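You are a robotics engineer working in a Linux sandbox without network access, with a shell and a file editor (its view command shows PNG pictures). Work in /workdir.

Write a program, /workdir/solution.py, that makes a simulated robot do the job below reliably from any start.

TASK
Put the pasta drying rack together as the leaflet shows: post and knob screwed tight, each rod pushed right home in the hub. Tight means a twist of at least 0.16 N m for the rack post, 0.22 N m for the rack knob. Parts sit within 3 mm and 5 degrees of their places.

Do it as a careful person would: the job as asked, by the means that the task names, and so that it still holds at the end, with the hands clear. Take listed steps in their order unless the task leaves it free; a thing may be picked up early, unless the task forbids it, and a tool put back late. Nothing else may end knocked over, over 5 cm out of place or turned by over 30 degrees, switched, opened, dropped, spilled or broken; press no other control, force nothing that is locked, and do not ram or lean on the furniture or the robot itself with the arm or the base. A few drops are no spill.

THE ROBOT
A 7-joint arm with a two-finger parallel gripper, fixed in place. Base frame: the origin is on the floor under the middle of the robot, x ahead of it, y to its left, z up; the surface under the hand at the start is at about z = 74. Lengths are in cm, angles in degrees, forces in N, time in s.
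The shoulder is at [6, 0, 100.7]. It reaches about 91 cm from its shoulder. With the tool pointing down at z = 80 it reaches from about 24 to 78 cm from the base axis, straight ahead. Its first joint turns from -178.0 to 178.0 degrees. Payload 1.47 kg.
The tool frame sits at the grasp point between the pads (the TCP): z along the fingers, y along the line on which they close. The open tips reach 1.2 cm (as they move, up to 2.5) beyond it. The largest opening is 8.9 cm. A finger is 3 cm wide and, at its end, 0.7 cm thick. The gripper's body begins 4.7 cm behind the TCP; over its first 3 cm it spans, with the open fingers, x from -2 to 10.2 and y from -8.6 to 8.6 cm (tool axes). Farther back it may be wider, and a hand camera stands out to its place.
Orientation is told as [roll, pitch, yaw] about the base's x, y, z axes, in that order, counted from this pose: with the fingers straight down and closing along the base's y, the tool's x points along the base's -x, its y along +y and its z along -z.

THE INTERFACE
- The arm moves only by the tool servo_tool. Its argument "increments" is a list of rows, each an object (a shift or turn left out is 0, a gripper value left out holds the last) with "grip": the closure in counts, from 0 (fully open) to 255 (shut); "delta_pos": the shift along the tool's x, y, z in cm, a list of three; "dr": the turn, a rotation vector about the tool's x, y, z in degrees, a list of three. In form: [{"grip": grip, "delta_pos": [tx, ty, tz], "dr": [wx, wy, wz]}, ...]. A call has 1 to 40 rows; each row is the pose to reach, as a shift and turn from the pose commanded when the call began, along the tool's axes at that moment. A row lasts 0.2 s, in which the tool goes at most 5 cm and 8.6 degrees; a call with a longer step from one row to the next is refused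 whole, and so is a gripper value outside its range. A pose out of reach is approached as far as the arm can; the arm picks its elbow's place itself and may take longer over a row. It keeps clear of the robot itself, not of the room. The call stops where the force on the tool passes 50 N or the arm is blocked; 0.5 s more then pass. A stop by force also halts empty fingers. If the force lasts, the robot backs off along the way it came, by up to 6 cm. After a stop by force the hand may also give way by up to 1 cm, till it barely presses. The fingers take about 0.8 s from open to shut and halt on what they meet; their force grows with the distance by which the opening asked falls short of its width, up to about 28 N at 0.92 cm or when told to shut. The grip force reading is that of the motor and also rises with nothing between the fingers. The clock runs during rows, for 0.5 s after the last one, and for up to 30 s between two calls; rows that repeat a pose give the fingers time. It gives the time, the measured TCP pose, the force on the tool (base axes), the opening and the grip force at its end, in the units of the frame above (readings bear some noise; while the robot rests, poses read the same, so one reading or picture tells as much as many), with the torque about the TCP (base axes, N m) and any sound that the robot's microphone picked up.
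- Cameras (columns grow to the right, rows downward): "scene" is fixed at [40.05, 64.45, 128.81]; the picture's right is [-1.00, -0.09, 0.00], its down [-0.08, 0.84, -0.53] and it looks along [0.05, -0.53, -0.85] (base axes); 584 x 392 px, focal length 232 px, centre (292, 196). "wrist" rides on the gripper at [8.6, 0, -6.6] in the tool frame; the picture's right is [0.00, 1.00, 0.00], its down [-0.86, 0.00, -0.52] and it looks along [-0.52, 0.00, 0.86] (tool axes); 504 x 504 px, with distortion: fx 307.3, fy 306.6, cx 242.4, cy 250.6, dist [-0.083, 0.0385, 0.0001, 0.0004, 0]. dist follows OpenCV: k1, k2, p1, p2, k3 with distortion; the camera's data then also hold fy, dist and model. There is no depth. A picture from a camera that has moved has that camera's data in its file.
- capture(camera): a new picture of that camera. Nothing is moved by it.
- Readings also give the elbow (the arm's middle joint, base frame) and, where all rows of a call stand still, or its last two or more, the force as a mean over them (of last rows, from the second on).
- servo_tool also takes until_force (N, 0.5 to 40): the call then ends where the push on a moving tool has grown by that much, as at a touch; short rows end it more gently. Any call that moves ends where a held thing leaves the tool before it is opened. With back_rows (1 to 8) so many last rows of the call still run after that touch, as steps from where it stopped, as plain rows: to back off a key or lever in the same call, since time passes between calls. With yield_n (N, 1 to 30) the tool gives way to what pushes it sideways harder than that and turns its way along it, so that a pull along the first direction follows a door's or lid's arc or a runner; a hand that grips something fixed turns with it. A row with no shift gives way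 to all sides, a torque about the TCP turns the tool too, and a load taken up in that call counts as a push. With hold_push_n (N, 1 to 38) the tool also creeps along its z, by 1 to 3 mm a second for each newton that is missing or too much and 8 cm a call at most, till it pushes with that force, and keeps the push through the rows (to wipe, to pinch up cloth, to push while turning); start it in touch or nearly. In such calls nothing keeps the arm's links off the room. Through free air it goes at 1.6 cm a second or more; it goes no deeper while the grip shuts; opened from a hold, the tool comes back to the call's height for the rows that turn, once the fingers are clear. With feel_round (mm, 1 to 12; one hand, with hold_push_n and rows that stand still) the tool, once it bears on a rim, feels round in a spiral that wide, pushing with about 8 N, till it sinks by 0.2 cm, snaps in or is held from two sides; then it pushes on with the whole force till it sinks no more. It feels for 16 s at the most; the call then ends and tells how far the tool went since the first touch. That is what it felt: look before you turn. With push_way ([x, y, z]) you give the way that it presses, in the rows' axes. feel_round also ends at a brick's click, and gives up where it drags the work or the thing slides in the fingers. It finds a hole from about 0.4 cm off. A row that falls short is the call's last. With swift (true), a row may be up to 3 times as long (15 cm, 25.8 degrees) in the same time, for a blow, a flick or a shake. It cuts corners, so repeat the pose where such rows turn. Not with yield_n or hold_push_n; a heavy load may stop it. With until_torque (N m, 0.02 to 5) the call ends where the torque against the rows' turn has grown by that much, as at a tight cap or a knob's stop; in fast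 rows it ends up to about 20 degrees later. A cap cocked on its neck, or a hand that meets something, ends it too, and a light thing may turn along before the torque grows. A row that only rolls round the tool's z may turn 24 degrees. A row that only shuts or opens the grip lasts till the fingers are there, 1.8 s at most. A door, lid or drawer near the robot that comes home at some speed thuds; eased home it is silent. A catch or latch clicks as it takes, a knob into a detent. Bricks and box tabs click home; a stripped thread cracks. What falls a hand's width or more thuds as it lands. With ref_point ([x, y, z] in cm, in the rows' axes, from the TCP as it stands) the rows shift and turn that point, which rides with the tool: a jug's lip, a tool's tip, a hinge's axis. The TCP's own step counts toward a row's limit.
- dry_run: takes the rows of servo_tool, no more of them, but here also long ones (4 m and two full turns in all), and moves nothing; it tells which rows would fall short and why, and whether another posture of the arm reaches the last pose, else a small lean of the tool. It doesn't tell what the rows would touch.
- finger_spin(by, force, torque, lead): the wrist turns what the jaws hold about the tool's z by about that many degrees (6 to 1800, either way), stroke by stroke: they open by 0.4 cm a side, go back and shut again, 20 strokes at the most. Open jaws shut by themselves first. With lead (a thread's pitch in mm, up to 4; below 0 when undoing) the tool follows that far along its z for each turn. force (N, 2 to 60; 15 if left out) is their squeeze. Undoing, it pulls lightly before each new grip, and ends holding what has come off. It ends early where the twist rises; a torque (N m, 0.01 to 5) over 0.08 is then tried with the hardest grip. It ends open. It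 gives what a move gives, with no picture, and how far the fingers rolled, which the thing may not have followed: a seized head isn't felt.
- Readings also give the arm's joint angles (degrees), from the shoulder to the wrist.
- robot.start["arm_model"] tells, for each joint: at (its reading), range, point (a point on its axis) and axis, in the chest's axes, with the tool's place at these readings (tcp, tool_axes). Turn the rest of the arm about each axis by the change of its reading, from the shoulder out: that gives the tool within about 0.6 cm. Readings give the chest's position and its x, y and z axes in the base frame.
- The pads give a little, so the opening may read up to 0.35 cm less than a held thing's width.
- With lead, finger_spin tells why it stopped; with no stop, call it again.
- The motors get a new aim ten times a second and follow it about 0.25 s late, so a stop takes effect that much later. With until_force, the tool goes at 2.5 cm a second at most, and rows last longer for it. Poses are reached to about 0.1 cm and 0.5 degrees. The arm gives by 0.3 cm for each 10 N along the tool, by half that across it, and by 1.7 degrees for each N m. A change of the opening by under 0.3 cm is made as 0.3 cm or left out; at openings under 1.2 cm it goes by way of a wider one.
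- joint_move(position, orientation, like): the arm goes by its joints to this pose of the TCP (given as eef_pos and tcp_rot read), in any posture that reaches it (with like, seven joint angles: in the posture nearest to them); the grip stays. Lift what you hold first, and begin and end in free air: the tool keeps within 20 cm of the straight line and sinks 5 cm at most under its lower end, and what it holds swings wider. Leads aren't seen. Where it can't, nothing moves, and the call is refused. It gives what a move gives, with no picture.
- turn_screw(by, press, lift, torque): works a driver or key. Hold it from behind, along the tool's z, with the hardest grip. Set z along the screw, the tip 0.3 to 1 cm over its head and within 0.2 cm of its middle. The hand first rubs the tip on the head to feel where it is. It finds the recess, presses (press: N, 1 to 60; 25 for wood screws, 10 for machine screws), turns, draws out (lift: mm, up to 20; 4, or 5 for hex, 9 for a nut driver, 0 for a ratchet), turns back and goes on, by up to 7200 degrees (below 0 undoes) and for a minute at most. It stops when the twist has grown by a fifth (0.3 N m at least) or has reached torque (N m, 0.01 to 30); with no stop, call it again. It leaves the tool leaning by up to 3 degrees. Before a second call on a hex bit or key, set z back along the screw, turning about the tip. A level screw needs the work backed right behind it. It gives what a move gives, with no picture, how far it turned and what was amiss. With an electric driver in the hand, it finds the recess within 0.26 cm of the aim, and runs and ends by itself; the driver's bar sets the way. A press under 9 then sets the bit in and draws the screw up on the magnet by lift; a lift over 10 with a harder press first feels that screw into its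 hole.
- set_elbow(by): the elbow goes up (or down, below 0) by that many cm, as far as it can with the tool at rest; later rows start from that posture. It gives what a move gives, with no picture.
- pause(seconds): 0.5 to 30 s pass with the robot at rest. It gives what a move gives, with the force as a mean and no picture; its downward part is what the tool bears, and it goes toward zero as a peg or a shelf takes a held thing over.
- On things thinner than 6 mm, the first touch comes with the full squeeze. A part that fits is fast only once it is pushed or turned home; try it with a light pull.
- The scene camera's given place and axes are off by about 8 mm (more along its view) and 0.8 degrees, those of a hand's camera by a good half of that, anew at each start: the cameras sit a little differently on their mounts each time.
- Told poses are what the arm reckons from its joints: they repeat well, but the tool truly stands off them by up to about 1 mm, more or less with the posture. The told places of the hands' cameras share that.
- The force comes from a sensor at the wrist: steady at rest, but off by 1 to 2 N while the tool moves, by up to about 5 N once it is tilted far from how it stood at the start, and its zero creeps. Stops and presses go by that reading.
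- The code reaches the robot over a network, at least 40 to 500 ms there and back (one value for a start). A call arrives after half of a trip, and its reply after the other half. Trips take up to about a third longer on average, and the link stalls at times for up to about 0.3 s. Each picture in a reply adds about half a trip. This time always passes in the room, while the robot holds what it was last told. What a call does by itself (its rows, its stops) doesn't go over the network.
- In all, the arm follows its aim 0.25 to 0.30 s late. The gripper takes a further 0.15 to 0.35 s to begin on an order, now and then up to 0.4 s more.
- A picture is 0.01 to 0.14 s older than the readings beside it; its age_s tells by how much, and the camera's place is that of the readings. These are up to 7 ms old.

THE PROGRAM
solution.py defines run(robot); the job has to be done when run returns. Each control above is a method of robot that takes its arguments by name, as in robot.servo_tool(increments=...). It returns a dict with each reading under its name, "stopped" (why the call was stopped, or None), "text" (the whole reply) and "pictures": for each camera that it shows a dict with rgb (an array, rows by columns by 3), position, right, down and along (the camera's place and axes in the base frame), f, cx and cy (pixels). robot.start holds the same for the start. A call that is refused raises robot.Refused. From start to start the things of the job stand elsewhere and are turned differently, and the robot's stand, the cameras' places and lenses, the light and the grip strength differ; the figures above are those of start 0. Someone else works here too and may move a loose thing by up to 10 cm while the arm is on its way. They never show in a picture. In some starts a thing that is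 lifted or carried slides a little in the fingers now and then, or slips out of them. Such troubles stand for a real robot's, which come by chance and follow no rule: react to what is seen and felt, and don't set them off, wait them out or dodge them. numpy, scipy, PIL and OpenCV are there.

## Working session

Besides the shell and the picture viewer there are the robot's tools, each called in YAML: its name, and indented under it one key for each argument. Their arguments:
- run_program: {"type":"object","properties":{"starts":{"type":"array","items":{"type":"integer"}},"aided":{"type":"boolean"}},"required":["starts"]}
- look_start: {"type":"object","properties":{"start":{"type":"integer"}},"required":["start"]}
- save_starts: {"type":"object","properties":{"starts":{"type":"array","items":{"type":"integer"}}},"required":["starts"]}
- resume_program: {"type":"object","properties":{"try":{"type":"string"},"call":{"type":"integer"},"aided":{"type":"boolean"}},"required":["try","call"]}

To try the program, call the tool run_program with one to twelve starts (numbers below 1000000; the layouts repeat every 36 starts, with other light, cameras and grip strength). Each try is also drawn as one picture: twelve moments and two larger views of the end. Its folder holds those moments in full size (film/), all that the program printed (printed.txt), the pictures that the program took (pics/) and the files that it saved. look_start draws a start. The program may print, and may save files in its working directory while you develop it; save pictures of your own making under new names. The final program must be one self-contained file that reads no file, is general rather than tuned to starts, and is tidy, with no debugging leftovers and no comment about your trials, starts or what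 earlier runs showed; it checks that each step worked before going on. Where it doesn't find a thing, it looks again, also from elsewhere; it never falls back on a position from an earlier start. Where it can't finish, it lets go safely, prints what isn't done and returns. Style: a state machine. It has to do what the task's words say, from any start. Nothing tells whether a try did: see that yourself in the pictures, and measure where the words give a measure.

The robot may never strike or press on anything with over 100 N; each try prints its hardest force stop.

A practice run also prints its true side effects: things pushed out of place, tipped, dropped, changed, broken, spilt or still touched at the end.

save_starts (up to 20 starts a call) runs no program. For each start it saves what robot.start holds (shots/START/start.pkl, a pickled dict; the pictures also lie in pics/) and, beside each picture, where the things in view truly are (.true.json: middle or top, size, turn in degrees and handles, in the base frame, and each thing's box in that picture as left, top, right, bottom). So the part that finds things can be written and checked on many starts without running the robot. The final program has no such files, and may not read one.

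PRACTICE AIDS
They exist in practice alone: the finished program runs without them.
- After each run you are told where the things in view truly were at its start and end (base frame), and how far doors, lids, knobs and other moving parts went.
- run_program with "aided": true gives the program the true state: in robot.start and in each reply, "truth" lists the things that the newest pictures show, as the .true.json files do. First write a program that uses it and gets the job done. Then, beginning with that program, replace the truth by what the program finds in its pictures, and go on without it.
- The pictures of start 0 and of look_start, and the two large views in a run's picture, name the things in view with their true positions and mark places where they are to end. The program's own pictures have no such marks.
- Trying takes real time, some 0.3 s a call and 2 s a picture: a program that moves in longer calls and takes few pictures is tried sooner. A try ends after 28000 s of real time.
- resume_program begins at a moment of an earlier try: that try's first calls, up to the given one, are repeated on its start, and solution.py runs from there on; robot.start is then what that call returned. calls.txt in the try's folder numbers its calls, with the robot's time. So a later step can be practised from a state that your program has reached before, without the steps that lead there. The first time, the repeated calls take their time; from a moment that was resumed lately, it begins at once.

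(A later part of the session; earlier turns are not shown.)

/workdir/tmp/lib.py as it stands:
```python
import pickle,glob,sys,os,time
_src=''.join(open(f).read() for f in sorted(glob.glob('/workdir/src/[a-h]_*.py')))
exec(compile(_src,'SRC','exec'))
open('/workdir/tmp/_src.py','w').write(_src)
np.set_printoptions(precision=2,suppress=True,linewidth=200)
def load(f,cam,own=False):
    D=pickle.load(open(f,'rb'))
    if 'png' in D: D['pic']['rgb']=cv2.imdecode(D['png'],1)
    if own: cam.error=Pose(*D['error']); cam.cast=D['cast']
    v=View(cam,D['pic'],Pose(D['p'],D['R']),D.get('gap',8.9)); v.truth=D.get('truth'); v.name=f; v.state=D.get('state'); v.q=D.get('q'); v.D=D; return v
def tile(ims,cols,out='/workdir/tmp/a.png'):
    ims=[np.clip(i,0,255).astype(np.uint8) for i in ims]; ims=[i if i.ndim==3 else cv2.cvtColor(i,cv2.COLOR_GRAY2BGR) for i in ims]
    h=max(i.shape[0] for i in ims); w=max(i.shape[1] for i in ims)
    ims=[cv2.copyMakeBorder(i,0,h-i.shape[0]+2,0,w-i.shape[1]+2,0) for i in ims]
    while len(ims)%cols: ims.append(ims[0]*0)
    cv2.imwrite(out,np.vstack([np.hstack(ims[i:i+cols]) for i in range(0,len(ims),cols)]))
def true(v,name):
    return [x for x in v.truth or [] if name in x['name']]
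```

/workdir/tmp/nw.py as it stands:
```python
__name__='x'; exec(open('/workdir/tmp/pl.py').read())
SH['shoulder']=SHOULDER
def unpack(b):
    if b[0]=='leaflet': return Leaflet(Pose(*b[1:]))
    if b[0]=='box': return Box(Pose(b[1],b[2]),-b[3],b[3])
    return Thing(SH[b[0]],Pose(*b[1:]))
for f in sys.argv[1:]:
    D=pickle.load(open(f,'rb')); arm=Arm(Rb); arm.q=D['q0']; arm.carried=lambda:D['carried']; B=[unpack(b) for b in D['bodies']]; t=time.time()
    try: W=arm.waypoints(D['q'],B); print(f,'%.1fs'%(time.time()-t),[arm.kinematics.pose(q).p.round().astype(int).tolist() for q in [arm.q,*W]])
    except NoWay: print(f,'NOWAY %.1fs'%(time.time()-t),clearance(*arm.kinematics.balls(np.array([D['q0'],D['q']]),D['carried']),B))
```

```bash
cd /workdir && sed -n 1,250p src/g_job.py
```

```text
class State(Enum):
    SURVEY = auto()
    CALIBRATE = auto()
    TAKE_STOCK = auto()
    DRAW_FOOT_NEAR = auto()
    LOCATE = auto()
    PICK = auto()
    PUT_ASIDE = auto()
    MOUNT = auto()
    TIGHTEN = auto()
    FIND_HOLES = auto()
    INSPECT = auto()
    PUSH_HOME = auto()
    RECOVER = auto()
    GIVE_UP = auto()
    END = auto()


PUSHES = {POST: 4.0, HUB: 6.5, KNOB: 3.5, ROD: 3.5}
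# Twists (N m): the one aimed at, then the least that will do; and the grips for screwing.
TWISTS = {POST: (0.28, 0.2), KNOB: (0.3, 0.25)}
SCREW_GRIPS = {POST: grip_at(17.5, 1.5, 0, 0.75, slack=1.2),
               KNOB: grip_at(2.5, 1.7, 0, 1.15, slack=1.2, hover=3.2)}
THREAD_PITCH, STROKE, MOST_STROKES = 1.25, 180, 20
# Where a seat is felt for: offsets along the pads, where the camera tells least, and across them.
SEARCH = [(0, 0), (0.17, 0), (-0.17, 0), (0, 0.13), (0, -0.13), (0.34, 0), (-0.34, 0), (0.17, 0.17), (-0.17, -0.17),
          (0.17, -0.17), (-0.17, 0.17), (0.5, 0), (-0.5, 0), (0, 0.27), (0, -0.27), (0.67, 0), (-0.67, 0)]
STATIONS = ((50, 46), (58, 22), (62, -2), (58, -27), (38, -25), (37, 12))
FOOT_REACH = 63.5
AS_GRIPPED = [0.08, 0.03, 0.06, 0.2, 0.6, 0.2]
SLID = [0.6, 0.04, 0.6, 0.3, 6.0, 0.3]
MOST_SETBACKS, MOST_PUSHES = 25, 4


class Job:
    def __init__(self, robot):
        self.arm = Arm(robot)
        self.scene = Scene(self.arm.kinematics.shoulder)
        self.planner = Planner(self.arm.kinematics, self.scene)
        self.foot_known = self.holes_known = False
        self.tight = set()
        self.surveys = self.setbacks = 0
        self.setbacks_at, self.pushes = Counter(), Counter()
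        self.overview_views = []
        self.plan = self.part = self.hole = self.source = None
        self.mounting = False

    def run(self):
        state = State.SURVEY
        while state is not State.END:
            state = self.step(state)

    def step(self, state):
        progress = len(self.scene.rack()) + len(self.tight)
        self.planner.unrest = np.clip(self.setbacks_at[progress] - 1, 0, 2)
        try:
            return getattr(self, state.name.lower())()
        except Setback as setback:
            print(f"{state.name}: {setback}")
            self.setbacks += 1
            self.setbacks_at[progress] += 1
            if state is State.GIVE_UP:
                return State.END
            return State.RECOVER if self.setbacks < MOST_SETBACKS else State.GIVE_UP

    def wanted(self):
        """The part that is to go on next, if any."""
        for shape in (POST, HUB, KNOB):
            if shape not in self.scene.stack:
                return shape
        return ROD if len(self.scene.filled) < 6 else None

    def next_state(self):
        stack = self.scene.stack
        if self.too_far() > 0 and not stack:
            return State.DRAW_FOOT_NEAR
        if stack and stack[-1] in TWISTS and stack[-1] not in self.tight:
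            return State.TIGHTEN
        if self.wanted() is ROD and not self.holes_known:
            return State.FIND_HOLES
        return State.LOCATE if self.wanted() else State.INSPECT

    def too_far(self):
        return norm((self.scene.foot.pose.p - self.arm.kinematics.shoulder)[:2]) - FOOT_REACH

    # Looking

    def look_round(self, target, distance, slant, count, unknown=()):
        """Views of a point, from those places that the arm can get to."""
        views, bodies = [], [*self.scene.bodies(), *unknown]
        if self.arm.gap < WIDE_OPEN - 0.3:
            self.arm.open(WIDE_OPEN)
        for pose, posture in self.planner.vantages(target, distance, slant, count, bodies):
            with suppress(NoWay):
                self.arm.travel(pose, posture, bodies)
                views.append(self.arm.look())
        if not views:
            raise NoWay("no place to look from is reached")
        return views

    def around(self, thing, but=None):
        """The bodies that may hide part of a thing."""
        return [body for body in self.scene.bodies(but) if isinstance(body, (Thing, Leaflet))
                and norm(body.middle - thing.middle) > 1.5]

    def on_rack(self, thing, views, slack=0.5):
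        """A part of the rack as the views show it, or None if it isn't there."""
        spread = [0.15, 0.15, slack, 1.5, 1.5, 0.1] if thing.shape is ROD else [0.15, 0.15, slack, 0.3, 0.3, 0.1]
        seen = track(thing, views, spread, thing.pose.R, 10, self.around(thing))
        there = norm(seen.middle - thing.middle) < MEETS[thing.shape] + 0.3
        return seen if there and seen.support + 0.4 * woodiness(seen, views) > 0.88 else None

    def confirm_on_rack(self, thing, views):
        """Like on_rack, but a part that the views don't show is looked for from other sides."""
        return self.on_rack(thing, views) or self.on_rack(thing, self.look_round(thing.middle, 32, 35, 2))

    def measure_rod(self, hole, views):
        """The rod in a hole as the views show it, if there is one, and how far it is from being home."""
        home = self.scene.hanging(hole)
        rod = self.on_rack(home, views)
        if rod and norm(rod.pose.p - home.pose.p) < 0.6:
            rod = fit(home, views, [0.03, 0.15, 0.5, 1.5, 0.2, 0.1], home.pose.R, 10, self.around(home))
        return rod, (rod.pose.p - home.pose.p) @ home.pose.z if rod else np.inf

    def read_rack(self, views):
        """Find out which parts the rack bears; one may have come off, or have fallen into its place."""
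        scene, stack = self.scene, self.scene.stack
        scene.loose = []
        while stack and not scene.filled and not self.confirm_on_rack(scene.home(stack[-1]), views):
            self.tight.discard(stack.pop())
        if KNOB in stack:
            scene.filled = {hole for hole in range(6) if self.on_rack(scene.hanging(hole), views)}
        else:
            part = scene.left(self.wanted())
            if self.on_rack(part, views) and self.on_rack(part, self.look_round(part.middle, 32, 35, 2, [part])):
                stack.append(part.shape)
        self.holes_known = bool(scene.filled)

    def check_rack(self, view):
        """Make sure that the rack, as far as it shows, still stands where it was measured."""
        held = [self.arm.held()] if self.arm.load else []
        parts = [self.scene.foot, *(self.scene.home(shape) for shape in self.scene.stack if shape is not KNOB)]
        fits = [fit(part, [view], ON_TABLE, reach=10, bodies=self.around(part) + held) for part in parts]
        stayed = [seen.support > 0.4 and norm(seen.pose.p - part.pose.p) < 0.5
                  for part, seen in zip(parts, fits) if seen.pose is not part.pose]
        if stayed and not any(stayed):
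            self.foot_known = False
            raise Setback("the rack isn't where it was")

    def check_load(self, view):
        """Measure how the held part sits in the fingers."""
        tool, rack = view.tool, self.scene.rack()
        guess = self.arm.load.carried(tool)
        seen = fit(guess, [view], AS_GRIPPED, tool.R, 6, rack)
        for turn in (0, 15, -15, 30, -30, 45, -45):
            if seen.support < (FAIR if turn else 0.85):
                turned = Thing(guess.shape, guess.pose.turned(rotation(tool.y * turn), tool([0, 0, 1.5])))
                slid = track(turned, [view], SLID, tool.R, 20, rack)
                seen = slid if slid.support > (GOOD if turn else seen.support + 0.13) else seen
        if seen.support < FAIR:
            raise Setback(f"the {guess.shape.name} isn't seen clearly in the fingers")
        self.arm.load = seen.carried(tool.inverse())
        if norm(seen.middle - guess.middle) > 2 or angle_between(seen.pose.z, guess.pose.z) > 15:
            raise Setback(f"the {guess.shape.name} has slid too far in the fingers")

    def check_rack_and_load(self):
        view = self.arm.look()
        self.check_rack(view)
        self.check_load(view)

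    # Handling

    def go_to(self, stop):
        self.arm.travel(stop.hover, stop.posture, self.scene.bodies())

    def tool_for(self, place):
        """The tool pose, turned as little as can be, that puts the held part in a place."""
        held = self.arm.held().pose
        return self.arm.pose.turned(swing(held.z, place.pose.z), held.p).shifted(place.pose.p - held.p)

    def close_in(self, stop, seen):
        """From its waiting pose, bring the open hand round a thing as it has just been seen."""
        old, new = stop.thing.pose, seen.pose
        tool = stop.tool.turned(swing(old.z, new.z), old.p).shifted(new.p - old.p)
        near = tool.shifted(-0.65 * norm(stop.hover.p - stop.tool.p) * tool.z)
        if self.arm.follow(self.arm.pose.steps_to(near, 0.5, 2.0) + near.steps_to(tool, 0.3, 2.0), until_force=6):
            if norm(self.arm.pose.p - tool.p) > 0.25:
                raise Setback(f"the fingers met something on their way to the {seen.shape.name}")

    def grasp(self, grip, seen):
        arm = self.arm
        arm.shut()
        if abs(arm.gap - grip.width + 0.1) > 0.3:
            raise Setback(f"the fingers shut to {arm.gap:.1f} cm, which isn't the {seen.shape.name}")
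        load = seen.pose
        load = (arm.pose.inverse() @ load).turned(swing(arm.pose.R.T @ load.z, arm.pose.R.T @ load.z * [1, 0, 1]))
        arm.load, arm.width = Thing(seen.shape, load.shifted([0, -load.p[1], 0])), arm.gap

    def back_off(self, distance=HOVER):
        self.arm.glide(self.arm.pose.shifted(-distance * self.arm.pose.z))

    def let_go(self):
        self.arm.open(min(WIDE_OPEN, self.arm.gap + 1.4))
        self.back_off()

    def push_in(self, place):
        """Push the held part along its axis into a place; tells how far short of it it stays."""
        arm, way, shape = self.arm, place.pose.z, place.shape

        def short():
            return (arm.held().pose.p - place.pose.p) @ way - RESTS[shape]

        for _ in range(6):
            before = short()
            arm.feel(arm.pose.shifted(-way * (before + 0.4)), PUSHES[shape], 0.1)
            if short() < 0.1 or short() > before - 0.06:
                break
        return short()

    def seat(self, place):
        """Bring the held part into its place, feeling round for it if it doesn't go in at once."""
        arm, shape, way = self.arm, place.shape, place.pose.z
        entry, highest = min(MEETS[shape] - RESTS[shape], 1.2), 0
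        self.check_rack_and_load()
        for along, across in SEARCH:
            before = axes(way, arm.pose.y) @ [across, along, MEETS[shape] + 0.6]
            arm.glide(self.tool_for(place).shifted(before), 1.0)
            self.check_rack_and_load()
            arm.glide(self.tool_for(place).shifted(before), 1.0)
            short = self.push_in(place)
            highest = max(highest, short)
            if short < 0.25 * entry or short < min(0.6 * entry, highest - 0.6 * entry):
                return
            arm.glide(arm.pose.shifted(way * (MEETS[shape] + 0.6 - RESTS[shape] - short)), 0.4)
        raise Setback(f"the {shape.name} doesn't go into its seat")

    def screw(self, grip, twist, lowest):
        """Turn the part between the open fingers, stroke by stroke; tells whether it took the twist."""
        arm, middle = self.arm, self.arm.pose
        arm.roll(-STROKE / 2)
        for _ in range(MOST_STROKES):
            lead = THREAD_PITCH if arm.pose.p[2] > lowest else 0.1
            reason = arm.call("finger_spin", by=STROKE, force=28, torque=twist, lead=lead)["stopped"]
            if arm.gap < grip.opening - 0.3:
                arm.open(grip.opening)
            turned = (bearing(middle.R.T @ arm.pose.x) + 135) % 360 - 135
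            if reason:
                arm.roll(-turned)
```

```bash
cd /workdir && sed -n 250,490p src/g_job.py
```

```text
                arm.roll(-turned)
                return "torque asked for" in reason
            arm.roll(-turned - STROKE / 2)
        arm.roll(STROKE / 2)
        return False

    def set_down(self):
        """Lower the held part till it rests, and let go of it."""
        arm = self.arm
        arm.feel(arm.pose.shifted(UP * (TABLE - 0.3 - arm.held().lowest())), 3.0, 0.2)
        self.scene.loose.append(arm.held())
        self.let_go()

    # States

    def survey(self):
        """Find everything on the table; each new survey looks from other places."""
        arm, scene = self.arm, self.scene
        unknown = [] if scene.foot else [Box(Pose(), (44, -60, TABLE), (110, 70, TABLE + Leaflet.HEIGHT))]
        aside = heading(115 * self.surveys) * 7 * (self.surveys > 0)
        self.surveys += 1
        views = self.overview_views = []
        for x, y in STATIONS[::1 if arm.pose.p[1] > 5 else -1]:
            with suppress(NoWay):
                views += self.look_round(np.array([x, y, TABLE]) + aside, 52, 0, 1, unknown)
        measured = scene.foot
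        if not (views and scene.read_surroundings(views)):
            raise Setback("the foot isn't found")
        self.foot_known = self.foot_known and norm(scene.foot.pose.p - measured.pose.p) < 0.25
        if self.foot_known:
            scene.foot = measured
        self.read_rack(views)
        return State.TAKE_STOCK if self.foot_known else State.CALIBRATE

    def calibrate(self):
        """Measure the foot's place and, while it is bare, the way the camera sits on the hand."""
        scene, bare = self.scene, not self.scene.stack
        views = self.look_round(scene.foot.middle, 22 if bare else 40, 28, 4) + self.overview_views
        foot, error = scene.foot, self.arm.camera.error
        for reach in (12, 3):
            foot = fit(foot, views, ON_TABLE, reach=reach, bodies=self.around(foot), calibrate=bare)
        if foot.support < GOOD - 0.1 * self.planner.unrest:
            self.arm.camera.error = error
            raise Setback("the views of the foot don't agree")
        scene.read_surroundings(self.overview_views)
        scene.foot, self.foot_known = foot, True
        return State.TAKE_STOCK

    def take_stock(self):
        """Find the parts that are still loose."""
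        self.scene.read_parts(self.overview_views)
        return self.next_state()

    def draw_foot_near(self):
        """Slide a foot that stands out of reach a little nearer, by its stud."""
        arm, scene, foot = self.arm, self.scene, self.scene.foot
        way = unit((arm.kinematics.shoulder - foot.pose.p) * [1, 1, 0])
        grip = grip_at(4.2, 0.4, 0, 0.45)
        tool = Pose(foot.pose(grip.pose.p), tool_axes(bearing(way) + 90, 0))
        hover = tool.shifted(UP * HOVER + way * 2)
        postures, strain = arm.kinematics.postures([hover])
        if not np.isfinite(strain[0]):
            raise Setback("the foot is out of reach")
        stop = Stop(0, foot, tool, hover, postures[0])
        arm.open(grip.opening)
        self.go_to(stop)
        self.check_rack(arm.look())
        self.close_in(stop, foot)
        arm.shut()
        arm.glide(arm.pose.shifted(way * min(self.too_far() + 1.2, 4.9)), 0.2)
        self.let_go()
        return State.SURVEY

    def locate(self):
        """Look closely at the next part and plan how to move it."""
        scene, shape = self.scene, self.wanted()
        found = [thing for thing in scene.loose if thing.shape is shape]
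        if not found:
            raise Setback(f"no loose {shape.name} is found")
        for guess in sorted(found, key=lambda thing: (thing.support < FAIR, norm(thing.middle - scene.foot.middle))):
            views = self.look_round(guess.middle, 19 + 0.3 * shape.length, 38, 2 + (shape is KNOB))
            part = identify(guess, views, self.around(guess))
            if part.support < FAIR or part.lowest() < TABLE - 0.5:
                raise Setback(f"the {shape.name} isn't where it was seen")
            scene.loose[scene.loose.index(guess)] = self.part = part.settled()
            empty = [hole for hole in range(6) if hole not in scene.filled]
            self.hole = max(empty, key=lambda hole: norm(scene.home(ROD, hole).middle - part.middle))
            self.plan, self.mounting = self.planner.next_move(self.part, scene.home(shape, self.hole))
            if self.plan:
                return State.PICK
        raise Setback(f"no way is found to take hold of the {shape.name}")

    def pick(self):
        arm, (grip, pick, _) = self.arm, self.plan
        arm.open(grip.opening)
        self.go_to(pick)
        seen = track(pick.thing, [arm.look()], [1, 1, 0.08, 0.7, 0.7, 5], bodies=self.around(pick.thing))
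        if seen.support < FAIR:
            raise Setback(f"the {seen.shape.name} isn't where it was seen")
        self.scene.loose.remove(self.part)
        self.scene.loose.append(seen)
        if norm(seen.middle - pick.thing.middle) > 0.5 or angle_between(seen.pose.z, pick.thing.pose.z) > 5:
            return State.LOCATE
        self.close_in(pick, seen)
        if fit(seen, [arm.look()], [0.1, 0.1, 0.05, 0.5, 0.5, 1], reach=8, bodies=self.around(seen)).support < POOR:
            raise Setback(f"the {seen.shape.name} isn't seen between the fingers")
        self.grasp(grip, seen)
        self.scene.loose.remove(seen)
        self.source = Stop(0, seen, arm.pose, arm.pose.shifted(lift_from_table(seen)), arm.q)
        arm.glide(self.source.hover, 0.7)
        self.check_load(arm.look())
        return State.MOUNT if self.mounting else State.PUT_ASIDE

    def put_aside(self):
        """Lay the held part on the bare table in a way that makes it easier to take."""
        arm, place = self.arm, self.plan[2]
        self.go_to(place)
        self.check_load(arm.look())
        arm.glide(self.tool_for(place.thing).shifted(UP * 1.5))
        self.set_down()
        return State.LOCATE

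    def mount(self):
        """Put the held part on the rack."""
        arm, scene, place = self.arm, self.scene, self.plan[2].thing
        shape = place.shape
        self.go_to(self.plan[2])
        try:
            self.seat(place)
        except Setback:
            arm.glide(arm.pose.shifted(3 * place.pose.z), 0.7)
            raise
        self.let_go()
        if shape is ROD:
            scene.filled.add(self.hole)
        else:
            scene.stack.append(shape)
        if not self.confirm_on_rack(scene.left(shape, self.hole), [arm.look()]):
            raise Setback(f"the {shape.name} isn't seen on the rack")
        return self.next_state()

    def tighten(self):
        arm, scene = self.arm, self.scene
        shape = scene.stack[-1]
        grip, home, loose = SCREW_GRIPS[shape], scene.home(shape), scene.left(shape)
        stop = self.planner.stop(grip, [(loose, 0)], self.around(home), lift=lambda _: UP)
        if not np.isfinite(stop.cost):
            raise Setback(f"the top of the {shape.name} is out of reach")
        arm.open(grip.opening)
        self.go_to(stop)
        self.check_rack(arm.look())
        self.close_in(stop, loose)
        took = any(self.screw(grip, twist, stop.tool.p[2] - RESTS[shape] - 0.3) for twist in TWISTS[shape])
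        self.back_off(grip.hover)
        seen = self.on_rack(home, self.look_round(home.pose(UP * shape.length), 26, 50, 2))
        if not (took and seen and seen.pose.p[2] - home.pose.p[2] < 0.25):
            raise Setback(f"the {shape.name} isn't screwed tight")
        self.tight.add(shape)
        return self.next_state()

    def find_holes(self):
        scene = self.scene
        hub = scene.home(HUB)
        views = self.look_round(hub.middle, 19, 48, 3)
        seen = self.on_rack(hub, views, 0.15)
        turn, clearness = hole_bearing(seen or hub, views, self.around(hub))
        if not seen or clearness < 0.15:
            raise Setback("the hub's holes aren't seen clearly")
        scene.hole_bearing += (turn - scene.hole_bearing + 30) % 60 - 30
        self.holes_known = True
        return self.next_state()

    def inspect(self):
        """Look the finished rack over, and more closely at a rod that doesn't seem to be home."""
        scene = self.scene
        views = self.look_round(scene.home(HUB).middle, 30, 20, 3)
        for hole in range(6):
            rod, out = self.measure_rod(hole, views)
            if out > 0.15:
                rod, out = self.measure_rod(hole, self.look_round(scene.hanging(hole).pose(UP * 14), 20, 25, 3))
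            if not rod:
                raise Setback("a rod isn't seen in its hole")
            if out > (0.25 if self.pushes[hole] else 0.15):
                self.part, self.hole = rod, hole
                return State.PUSH_HOME if self.pushes[hole] < MOST_PUSHES else State.GIVE_UP
        print("The rack is put together.")
        return State.END

    def push_home(self):
        """Take hold of a rod that stands out of its hole, lift it level and push it right in."""
        arm, rod, home = self.arm, self.part, self.scene.home(ROD, self.hole)
        self.pushes[self.hole] += 1
        stops = [(self.planner.stop(grip, [(rod, 0)], self.around(rod), limit=20), grip)
                 for grip in grips(ROD, MOUNTING_LEANS[ROD])[:40]]
        stop, grip = min(stops, key=lambda pair: pair[0].cost + pair[1].cost)
        if not np.isfinite(stop.cost):
            raise Setback("a rod that stands out is out of reach")
        arm.open(grip.opening)
        self.go_to(stop)
        self.check_rack(arm.look())
        self.close_in(stop, rod)
        self.grasp(grip, rod)
        try:
            arm.glide(self.tool_for(home).shifted(home.pose.z * ((rod.pose.p - home.pose.p) @ home.pose.z)), 0.2)
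            self.push_in(home)
        finally:
            self.let_go()
        return State.INSPECT

    def recover(self):
        """Put what is held back where it was taken from, and get the hand clear."""
        arm, source = self.arm, self.source
        if arm.load:
            level = source.hover.turned(swing(arm.load.carried(source.hover).pose.z, source.thing.pose.z))
            postures, strain = arm.kinematics.inverse([level, source.hover], [source.posture] * 2)
            k = 0 if np.isfinite(strain[0]) else 1
            arm.travel((level, source.hover)[k], postures[k], self.scene.bodies())
            self.set_down()
        else:
            self.let_go()
        return State.SURVEY

    def give_up(self):
        """Tell what isn't done, set down what is held and get the hand clear."""
        scene = self.scene
        missing = [f"the {shape.name} isn't on the rack" for shape in (POST, HUB, KNOB) if shape not in scene.stack]
        missing += [f"the {shape.name} isn't tight" for shape in TWISTS if shape not in self.tight]
        empty = 6 - len(scene.filled)
        missing += [f"{empty} of the hub's holes are empty" if empty else "the rods aren't all seen to be home"]
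        print("Not done:", ", ".join(missing))
        try:
            self.recover()
        except Setback:
            if self.arm.load:
                self.set_down()
        return State.END


def run(robot):
    Job(robot).run()
```

```bash
cd /workdir && cat src/f_plan.py; cat src/z_debug.py | head -100
```

```text
HOVER = 7.0


def tool_axes(yaw, tilt):
    """The tool pointing down with its camera toward yaw, then tilted toward that side."""
    return rotation(UP * yaw) @ rotation([0, -tilt, 0]) @ np.diag([1.0, -1.0, -1.0])


def looking_at(target, distance, yaw, tilt):
    R = tool_axes(yaw, tilt)
    return Pose(target - R @ MOUNT(unit([0, -0.12, 1]) * distance), R)


@dataclass
class Grip:
    """A way to hold a thing: the tool's pose in the thing's frame, up to a turn about its axis."""
    pose: Pose
    width: float
    opening: float
    cost: float
    hover: float = HOVER

    def tools(self, thing):
        """The tool's poses for this grip, all round a thing."""
        frame = Pose(thing.pose.p, axes(thing.pose.z, UP + [1e-3, 0, 0]))
        turns = range(0, 360, 15)
        if abs(thing.pose.z[2]) < 0.7:
            turns = (-50, -40, -30, -20, -12, -6, 0, 6, 12, 20, 30, 40, 50)
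        return [frame @ self.pose.turned(rotation(UP * (turn + 180 * (self.pose.z[0] > 1e-6))), np.zeros(3))
                for turn in turns]


def grip_at(height, radius, lean, depth, aside=0.0, slack=1.6, cost=0.0, hover=HOVER):
    """lean is the angle from the thing's axis to the hand, above 0 with the camera toward its
    underside; the finger tips reach depth beyond the point of the axis at height."""
    R = rotation([0, lean, 0]) @ np.diag([1.0, -1.0, -1.0])
    p = UP * height + R @ [aside, 0, depth - tip_depth(2 * radius)]
    return Grip(Pose(p, R), 2 * radius, min(2 * radius + slack, WIDE_OPEN), cost, hover)


# Where the fingers may take each part: (low, high, radius, heights in the order of preference).
BANDS = {POST: [(0.2, 17.8, 1.5, (9.5, 11, 8, 12.5, 14, 6.5, 5, 15.5, 3))],
         HUB: [(2.6, 4.3, 1.92, (3.7,)), (0.2, 2.4, 4.2, (1.3,))],
         KNOB: [(1.95, 3.05, 1.7, (2.5,))],
         ROD: [(0.2, 16.8, 0.5, (8.5, 7.5, 9.5, 6.5, 5.5, 10.5, 12.5, 4, 14.5, 2))]}
# The leans, with their costs, at which a part is put on the rack.
MOUNTING_LEANS = {POST: {55: 0, 45: 0.3, 65: 0.3},
                  HUB: {0: 0, 25: 1, -25: 1, 45: 2, 55: 2.5, 65: 3},
                  KNOB: {0: 0, 25: 0.5, -25: 0.5, 45: 2, 55: 2.5},
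                  ROD: {-90: 0, -100: 0.3, -80: 0.3, -115: 0.8, -65: 0.8, -125: 1.5, 65: 3}}
ANY_LEAN = {side * lean: 0 for lean in (0, 25, 40, 55, 70, 90, 115, 130, 155, 180) for side in (1, -1)}


def grips(shape, leans):
    """The grips that hold a shape well enough, the best first."""
    thing, found = Thing(shape, Pose()), []
    for low, high, radius, heights in BANDS[shape]:
        line = np.linspace(low, high, int((high - low) * 20))[:, None] * UP
        fingers = hand_balls(2 * radius + 0.3)
        asides = (0,) if high - low > 5 else (0, -0.7, 0.7)
        for (rank, height), lean, depth, aside in product(enumerate(heights), leans, (1.15, 0.85, 0.55, 0.3), asides):
            grip = grip_at(height, radius, lean, depth, aside)
            x, _, z = grip.pose.local(line).T
            back = tip_depth(grip.width) - z
            hold = ((np.abs(x) < 1.35) & (back > 0.2) & (back < 3)).sum() / 20
            if hold >= 0.6 and (thing.distance(grip.pose(fingers[:, :3])) - fingers[:, 3]).min() > 0.1:
                tip_unseen = shape is ROD and angle_between(grip.pose.inverse().p - MOUNT.p, MOUNT.z) > 37
                cost = (leans[lean] + 0.15 * rank + 0.8 * (1.15 - depth) + 0.3 * abs(aside)
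                        + max(0, min(2.0, high - low) - hold) + 2 * (radius > 4) + 2 * tip_unseen)
                found += [grip_at(height, radius, lean, depth, aside, slack, cost + extra)
                          for slack, extra in ((1.6, 0), (0.8, 0.5))]
    return sorted(found, key=lambda grip: grip.cost)


def lift_from_table(thing):
    return UP * 5


def lift_from_rack(thing):
    """The shift from a part's place to where it waits before it is put on."""
    if thing.shape is ROD:
        return thing.pose.z * (MEETS[ROD] + 1.2) + UP * 3
    return UP * (MEETS[thing.shape] + 3)


@dataclass
class Stop:
    """Where the tool takes or leaves a thing, and the pose and posture from which it gets there."""
    cost: float
    thing: Thing = None
    tool: Pose = None
    hover: Pose = None
    posture: np.ndarray = None


class Planner:
    """Chooses grips and viewpoints; unrest makes it try others than those that seem best."""

    def __init__(self, kinematics, scene):
        self.kinematics, self.scene = kinematics, scene
        self.unrest, self.dice = 0.0, np.random.default_rng(0)

    def whim(self, count=None):
        return self.unrest * self.dice.random(count)

    def stop(self, grip, things, bodies, way=None, limit=np.inf, lift=lift_from_table, room_needed=0.12):
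        """The best stop for a grip on one of the things, given as (thing, cost).

        way(thing) is the shift by which the thing comes in; without it the open hand comes in
        along its fingers and lifts the thing.
        """
        options = [(thing, tool, cost) for thing, cost in things for tool in grip.tools(thing)
                   if tool.z[2] < -0.3 and norm(tool.p - 24.7 * tool.z - self.kinematics.shoulder) < 73]
        if not options:
            return Stop(np.inf)
        p, R = np.array([tool.p for _, tool, _ in options]), np.array([tool.R for _, tool, _ in options])
        back = -grip.hover * R[:, :, 2]
        aside = np.array([(way or lift)(thing) for thing, _, _ in options])
        wide, narrow = hand_balls(grip.opening), hand_balls(grip.width)
        room = np.full(len(options), np.inf)
        for balls, shift in ((narrow, 0), (wide, 0), (wide, 0.3 * back), (wide, back),
                             (narrow, 0.4 * aside), (narrow, aside)):
            some = room > room_needed
            if some.any():
                points = (p + shift)[some, None] + balls[:, :3] @ R[some].transpose(0, 2, 1)
                room[some] = np.minimum(room[some], clearance(points, balls[:, 3], bodies))
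        costs = (np.array([cost for _, _, cost in options]) + 2.0 * np.maximum(0, 0.5 - room)
                 + 2.0 * np.abs(R[:, 2, 1]) + 0.5 * (1 + R[:, 2, 2]) + 12 * np.maximum(0, R[:, 2, 2] + 0.5)
                 + self.whim(len(options)))
        chosen = [k for k in np.argsort(costs) if room[k] > room_needed and costs[k] < limit][:60]
        if not chosen:
            return Stop(np.inf)
        tools = [options[k][1] for k in chosen]
        q, strain = self.kinematics.postures(tools)
        ends = [[tool.shifted(shift[k]) for tool, k in zip(tools, chosen)] for shift in (back, aside)]
        solved = [self.kinematics.inverse(poses, q) for poses in ends]
        for other, other_strain in solved:
            strain = np.maximum(strain, np.where(np.abs(other - q).max(1) < 50, other_strain, np.inf))
        points, radii = self.kinematics.balls(q, wide[:0])
        total = costs[chosen] + np.where(clearance(points, radii, bodies) > 1, strain, np.inf)
        k, end = np.argmin(total), int(way is not None)
        return Stop(total[k], options[chosen[k]][0], tools[k], ends[end][k], solved[end][0][k])

    def move(self, thing, leans, places, way):
        """The best (grip, pick, place) that takes a loose thing to one of the places, if any."""
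        bodies = self.scene.bodies(but=thing)
        either = [(thing, 0)] + [(thing.flipped(), 0)] * (thing.shape is ROD)
        best, limit = None, 20.0
        for grip in grips(thing.shape, leans):
            if grip.cost > limit - 1.0:
                break
            grip.cost += self.whim()
            pick = self.stop(grip, either, bodies, None, limit - grip.cost)
            if grip.cost + pick.cost < limit:
                place = self.stop(grip, places, bodies, way, limit - grip.cost - pick.cost)
                if grip.cost + pick.cost + place.cost < limit:
                    best, limit = (grip, pick, place), grip.cost + pick.cost + place.cost
        return best

    def next_move(self, thing, home):
        """The move that brings a part a step nearer its home, and whether it takes it right there.

        A hub or knob that lies on its side is first stood upright, and one that stands upside down
        is first laid on its side. What can't be mounted from where it lies is laid on the bare table.
        """
        if thing.shape in (POST, ROD):
            aims = ["home", "side"]
        elif thing.pose.z[2] > 0.7:
            aims = ["home", "upright", "side"]
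        else:
            aims = ["upright", "home", "side"] if thing.pose.z[2] > -0.5 else ["side"]
        for aim in aims:
            if aim == "home":
                plan = self.move(thing, MOUNTING_LEANS[thing.shape], [(home, 0)], lift_from_rack)
            else:
                plan = self.move(thing, ANY_LEAN, self.rests(thing, aim == "upright"), lift_from_table)
            if plan:
                return plan, aim == "home"
        return None, False

    def rests(self, thing, upright):
        """Places on the bare table for a thing, as (thing, cost)."""
        over, bodies = self.scene.overview, self.scene.bodies(but=thing)
        spots = (over.points * [1, 1, 0] + UP * (TABLE + 1))[::8, ::8][over.room(over.bare())[::8, ::8] > 4]
        reach = norm((spots - self.kinematics.shoulder)[:, :2])
        room = np.min([body.distance(spots) for body in bodies], axis=0)
        merit = np.minimum(room, 14) - 0.5 * np.maximum(0, np.abs(reach - 48) - 8) - 0.04 * norm(spots - thing.middle)
        places = []
        for _ in range(min(3, len(spots))):
            spot = spots[np.argmax(merit)]
            inward = bearing(self.kinematics.shoulder - spot)
            for turn in [0] if upright else range(-120, 121, 30):
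                place = Thing.around(thing.shape, spot, UP if upright else heading(inward + turn))
                place = place.resting(TABLE + 1.5 * (thing.shape is ROD))
                balls = place.balls()
                if (all(over.table_room[over.cell(ball)] > 3 for ball in balls)
                        and clearance(balls[:, :3] + UP * 2, balls[:, 3], bodies) > 1.5):
                    places.append((place, abs(abs(turn) - 60) / 60 + 0.1 * (14 - merit.max())))
            merit = np.where(norm(spots - spot) > 12, merit, -99)
        return places

    def vantages(self, target, distance, slant, count, bodies):
        """Tool poses, with postures, that show a point from sides as different as can be."""
        outward = bearing(target - self.kinematics.shoulder)
        poses = [looking_at(target, distance, outward + yaw, tilt)
                 for yaw in range(-140, 141, 20) for tilt in (-20, -5, 10, 25, 45, 60)]
        q, strain = self.kinematics.postures(poses)
        room = clearance(*self.kinematics.balls(q, hand_balls(WIDE_OPEN)), bodies)
        eyes = np.array([pose(MOUNT.p) for pose in poses])
        rays = unit(eyes - target)
        sight = target + rays[:, None] * np.linspace(5, distance, 20)[:, None]
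        blocked = clearance(sight, 0, [body for body in bodies if body.distance(target) > 0.5]) < 1.5
        cost = strain + 3 * blocked + ((np.degrees(np.arccos(rays[:, 2])) - slant) / 15) ** 2
        cost = np.where(room > 3, cost + self.whim(len(poses)), np.inf)
        sides = np.hstack([rays, 0.3 * np.array([pose.x for pose in poses])])
        chosen = []
        for _ in range(count):
            crowd = sum(4 * np.exp(-(norm(sides - sides[k]) / 0.6) ** 2) for k in chosen)
            if np.isfinite(cost.min()):
                chosen.append(int(np.argmin(cost + crowd)))
                cost[chosen[-1]] = np.inf
        return [(poses[k], q[k]) for k in sorted(chosen)]


# ---- practice wrapper
import pickle as _pk, time as _tm, traceback as _tb
np.set_printoptions(precision=2, suppress=True, linewidth=200)
_D = dict(n=0, calls=0, truth=None, fits=[], t=0, depth=0, state='')
_NAME = {'post': 'rack post', 'hub': 'rack hub', 'knob': 'rack knob', 'rod': 'drying rod', 'foot': 'marble foot'}
class _Robot:
    def __init__(s, r): s._r = r; s.start = r.start; s.Refused = r.Refused
    def __getattr__(s, k):
        def f(**a):
            try: o = getattr(s._r, k)(**a)
            except s.Refused as e: print('    REFUSED', k, np.round(a.get('like', 0)), str(e)[:80]); raise
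            _D['calls'] += 1
            if k == 'joint_move': print('      jm', np.round(o['joint angles']).astype(int), np.round(o['eef_pos']))
            if 'time_s' in o: _D['t'] = o['time_s']
            if k == 'capture': _D['truth'] = o.get('truth')
            elif k == 'finger_spin': print('    spin', a['torque'], o['stopped'], o.get('fingers rolled'), o.get('strokes'), 'gap', o['finger_gap'], o['eef_pos'], np.round(o['joint angles']).astype(int), [l for l in o['text'].split('\n') if ':' not in l or 'sound' in l][:3])
            else:
                odd = [l for l in o['text'].split('\n') if not l.startswith(('time_s', 'eef_pos', 'tcp_rot', 'contact_force', 'wrist_torque', 'finger_', 'joint', 'elbow', 'chest', 'truth', 'mean force')) and l.strip()]
                if odd: print('    #%d' % _D['calls'], o['eef_pos'], 'F', o['contact_force'], 'gap', o['finger_gap'], str(odd).replace('the force on the tool changed by as much as was asked', 'touch').split('; the commanded')[0][:200], [l for l in odd if 'sound' in l or 'heard' in l] or '')
                if k == 'joint_move' and np.abs(np.array(o['joint angles']) - a['like']).max() > 25: print('    posture', np.round(a['like']), '->', o['joint angles'])
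            return o
        return f
_look = Arm.look
def look(s):
    v = _look(s); _D['n'] += 1; v.n = _D['n']; v.truth = _D['truth']
    _pk.dump(dict(pic={k: x for k, x in v.lens.items() if k != 'rgb'}, png=cv2.imencode('.png', v.lens['rgb'])[1], p=s.pose.p, R=s.pose.R, q=s.q, gap=s.gap, truth=v.truth, state=_D['state'],
                  error=(s.camera.error.p, s.camera.error.R), cast=s.camera.cast.copy()), open('v%03d.pkl' % v.n, 'wb'))
    return v
Arm.look = look
def _say(tag, t, views):
    c = [x for v in views for x in v.truth or [] if x['name'] == _NAME.get(t.shape.name)]
    e = ''
    if c:
        c = min(c, key=lambda x: norm(t.middle - x['centre'])); e = 'err %s tilt %d' % (t.middle - c['centre'], c['tilt']) + (' yaw %d' % c['yaw'] if t.shape in (HUB, ROD) else '')
    print('    %s %s v%d s%.2f %s tilt %.1f az %.1f %s' % (tag, t.shape.name, views[-1].n, t.support, t.middle, angle_between(t.pose.z, UP), bearing(t.pose.z), e))
def _pack(b):
    if isinstance(b, Thing): return (b.shape.name, b.pose.p, b.pose.R)
    if isinstance(b, Leaflet): return ('leaflet', b.pose.p, b.pose.R)
def _wrap(name):
    f = globals()[name]
    def g(thing, views, *a, **k):
        _D['depth'] += 1
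        try: t = f(thing, views, *a, **k)
        finally: _D['depth'] -= 1
        if not _D['depth'] and views:
            if thing.shape is not CUP: _say(name, t, views)
            _D['fits'].append((name, _D['state'], [v.n for v in views], _pack(thing), _pack(t), t.support))
        return t
    globals()[name] = g
for _n in ('fit', 'track', 'identify'): _wrap(_n)
_hb = hole_bearing
def hole_bearing(hub, views, bodies):
    r = _hb(hub, views, bodies); print('    holes', r, [x['yaw'] % 60 for x in views[0].truth or [] if x['name'] == 'rack hub']); return r
_sw = Arm.swing_to
def swing_to(s, pose, q):
    r = _sw(s, pose, q)
    if not q[5] > 5: print('      sv', q.round().astype(int), '->', s.q.round().astype(int), s.pose.p.round(), 'gap %.1f %.1f' % s.pose.gap_to(pose))
    return r
Arm.swing_to = swing_to
_tr = Arm.travel
def travel(s, pose, q, bodies):
    try: return _tr(s, pose, q, bodies)
    except NoWay as e:
        print('    NOWAY', e, s.q.round().astype(int), np.round(q).astype(int))
        _pk.dump(dict(q0=s.q, q=q, carried=s.carried(), bodies=[_pack(b) or ('box', b.pose.p, b.pose.R, b.half) for b in bodies]), open('noway%d.pkl' % _D['calls'], 'wb')); raise
Arm.travel = travel
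_push = Job.push_in
def push_in(s, place):
    r = _push(s, place); print('    pushed %s short %.2f' % (place.shape.name, r)); return r
Job.push_in = push_in
_cl = Job.check_load
def check_load(s, view):
    a = s.arm.load; _cl(s, view); b = s.arm.load
    print('      load moved', b.pose.p - a.pose.p, '%.1f deg' % angle_between(a.pose.z, b.pose.z))
Job.check_load = check_load
_step = Job.step
def step(s, state):
    _D['state'] = state.name
    print('%s call %d t=%.0f cpu=%.0f' % (state.name, _D['calls'], _D['t'], _tm.process_time()))
    r = _step(s, state)
    if state is State.CALIBRATE: print('    camera', s.arm.camera.error.p, rotation_vector(s.arm.camera.error.R))
    if r is State.PICK:
        g, a, b = s.plan
        print('    plan', 'mount' if s.mounting else 'aside', 'grip', g.pose.p, 'lean %.0f' % np.degrees(np.arctan2(-g.pose.z[0], -g.pose.z[2])), 'open %.1f cost %.1f %.1f %.1f' % (g.opening, g.cost, a.cost, b.cost), a.posture.round().astype(int), b.posture.round().astype(int))
    if _STOP(s, state, r): return State.END
    return r
Job.step = step
_STOP = lambda job, state, nxt: False
def run(robot):
    job = Job(_Robot(robot))
    try: job.run()
    except Exception: print(_tb.format_exc())
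    _pk.dump(_D['fits'], open('fits.pkl', 'wb'))
    print(' ' * 3000 + '\nEND setbacks %d stack %d rods %d t=%.0f cpu=%.0f' % (job.setbacks, len(job.scene.stack), len(job.scene.filled), _D['t'], _tm.process_time()))
```

```bash
cd /workdir && cat tmp/pl.py | head -30; python3 tmp/nw.py runs/029_start121/noway0.pkl; sed -n 1,200p runs/029_start115/printed.txt | grep -n -v "jm " | sed -n 1,10p; grep -n "MOUNT call 28" runs/029_start115/printed.txt
```

```text
# pl.py run start call : replay planning of a LOCATE offline
exec(open('/workdir/tmp/lib.py').read())
import re
SH={s.name:s for s in (FOOT,POST,HUB,KNOB,ROD,CUP)}
START=pickle.load(open(sorted(glob.glob('/workdir/shots/*/start.pkl'))[0],'rb'))
class Rb: start=START
def scene_at(run,vn):
    F=pickle.load(open(f'/workdir/runs/{run}/fits.pkl','rb'))
    sv=[f for f in F if f[1]=='SURVEY' and f[4][0]=='foot' and f[2][-1]<vn][-1]
    cam=Camera(); vs=[load(f'/workdir/runs/{run}/v{n:03d}.pkl',cam,True) for n in sv[2]]
    arm=Arm(Rb); sc=Scene(arm.kinematics.shoulder); cam.cast=cam.cast.copy()
    tr={}
    for v in vs:
        for x in v.truth: tr[(x['name'],tuple(np.round(x['centre'])))]=x
    tr=list(tr.values())
    sc.read_surroundings(vs)
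    sc.stack=[s for s,n in ((POST,'rack post'),(HUB,'rack hub'),(KNOB,'rack knob')) if any(x['name']==n and x['centre'][2]>88 for x in tr)]
    hub=[x for x in tr if x['name']=='rack hub']; sc.hole_bearing=hub[0]['yaw']%60 if hub else 0
    sc.filled={int(round((bearing(np.array(x['centre'])-sc.foot.pose.p)-sc.hole_bearing)/60))%6 for x in tr if x['name']=='drying rod' and x['centre'][2]>95}
    sc.read_surroundings(vs); sc.read_parts(vs)
    return arm,sc,F
def try_part(arm,sc,part,say=True):
    pl=Planner(arm.kinematics,sc); hole=None
    if part.shape is ROD: hole=max([h for h in range(6) if h not in sc.filled],key=lambda h:norm(sc.home(ROD,h).middle-part.middle))
    t=time.time(); plan,m=pl.next_move(part,sc.home(part.shape,hole)); t=time.time()-t
    if not plan:
        print('  NONE %.1fs'%t,part.middle,part.pose.z,'r %.1f'%norm((part.middle-sc.foot.middle)[:2]),len(sc.filled)); return None
    g,a,b=plan; s='  %s grip %s lean %.0f cost %.1f %.1f %.1f %.1fs'%('mount' if m else 'aside',g.pose.p,np.degrees(np.arctan2(-g.pose.z[0],-g.pose.z[2])),g.cost,a.cost,b.cost,t)
    arm.load=None; arm.gap=g.opening; arm.q=np.array([0,0,0,90,0,60,0.]); ok=True
    for k in (0,1):
runs/029_start121/noway0.pkl NOWAY 0.4s [-2.29 14.23]
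1:SURVEY call 0 t=0 cpu=1
8:    fit foot v6 s0.81 [59.55 16.42 76.5 ] tilt 0.0 az -145.6 err [ 0.05  0.32 -0.  ] tilt 0
9:    track post v6 s0.42 [59.59 16.46 91.  ] tilt 0.2 az 128.9 err [-11.81  30.46  15.5 ] tilt 90
10:CALIBRATE call 12 t=16 cpu=6
16:    fit foot v6 s0.98 [59.53 16.1  76.5 ] tilt 0.0 az -92.3 err [0.03 0.   0.  ] tilt 0
17:    fit foot v6 s0.98 [59.53 16.1  76.5 ] tilt 0.0 az -83.0 err [0.03 0.   0.  ] tilt 0
18:    fit foot v6 s0.97 [59.55 16.13 76.5 ] tilt 0.0 az 24.9 err [ 0.05  0.03 -0.  ] tilt 0
19:    camera [ 0.2  -0.   -0.44] [-0.06  0.25  0.17]
20:TAKE_STOCK call 21 t=34 cpu=10
21:    identify hub v6 s0.94 [ 55.21 -17.62  76.86] tilt 1.1 az 13.5 err [ 0.01 -0.12 -0.24] tilt 0 yaw -30
280:MOUNT call 287 t=700 cpu=56
```

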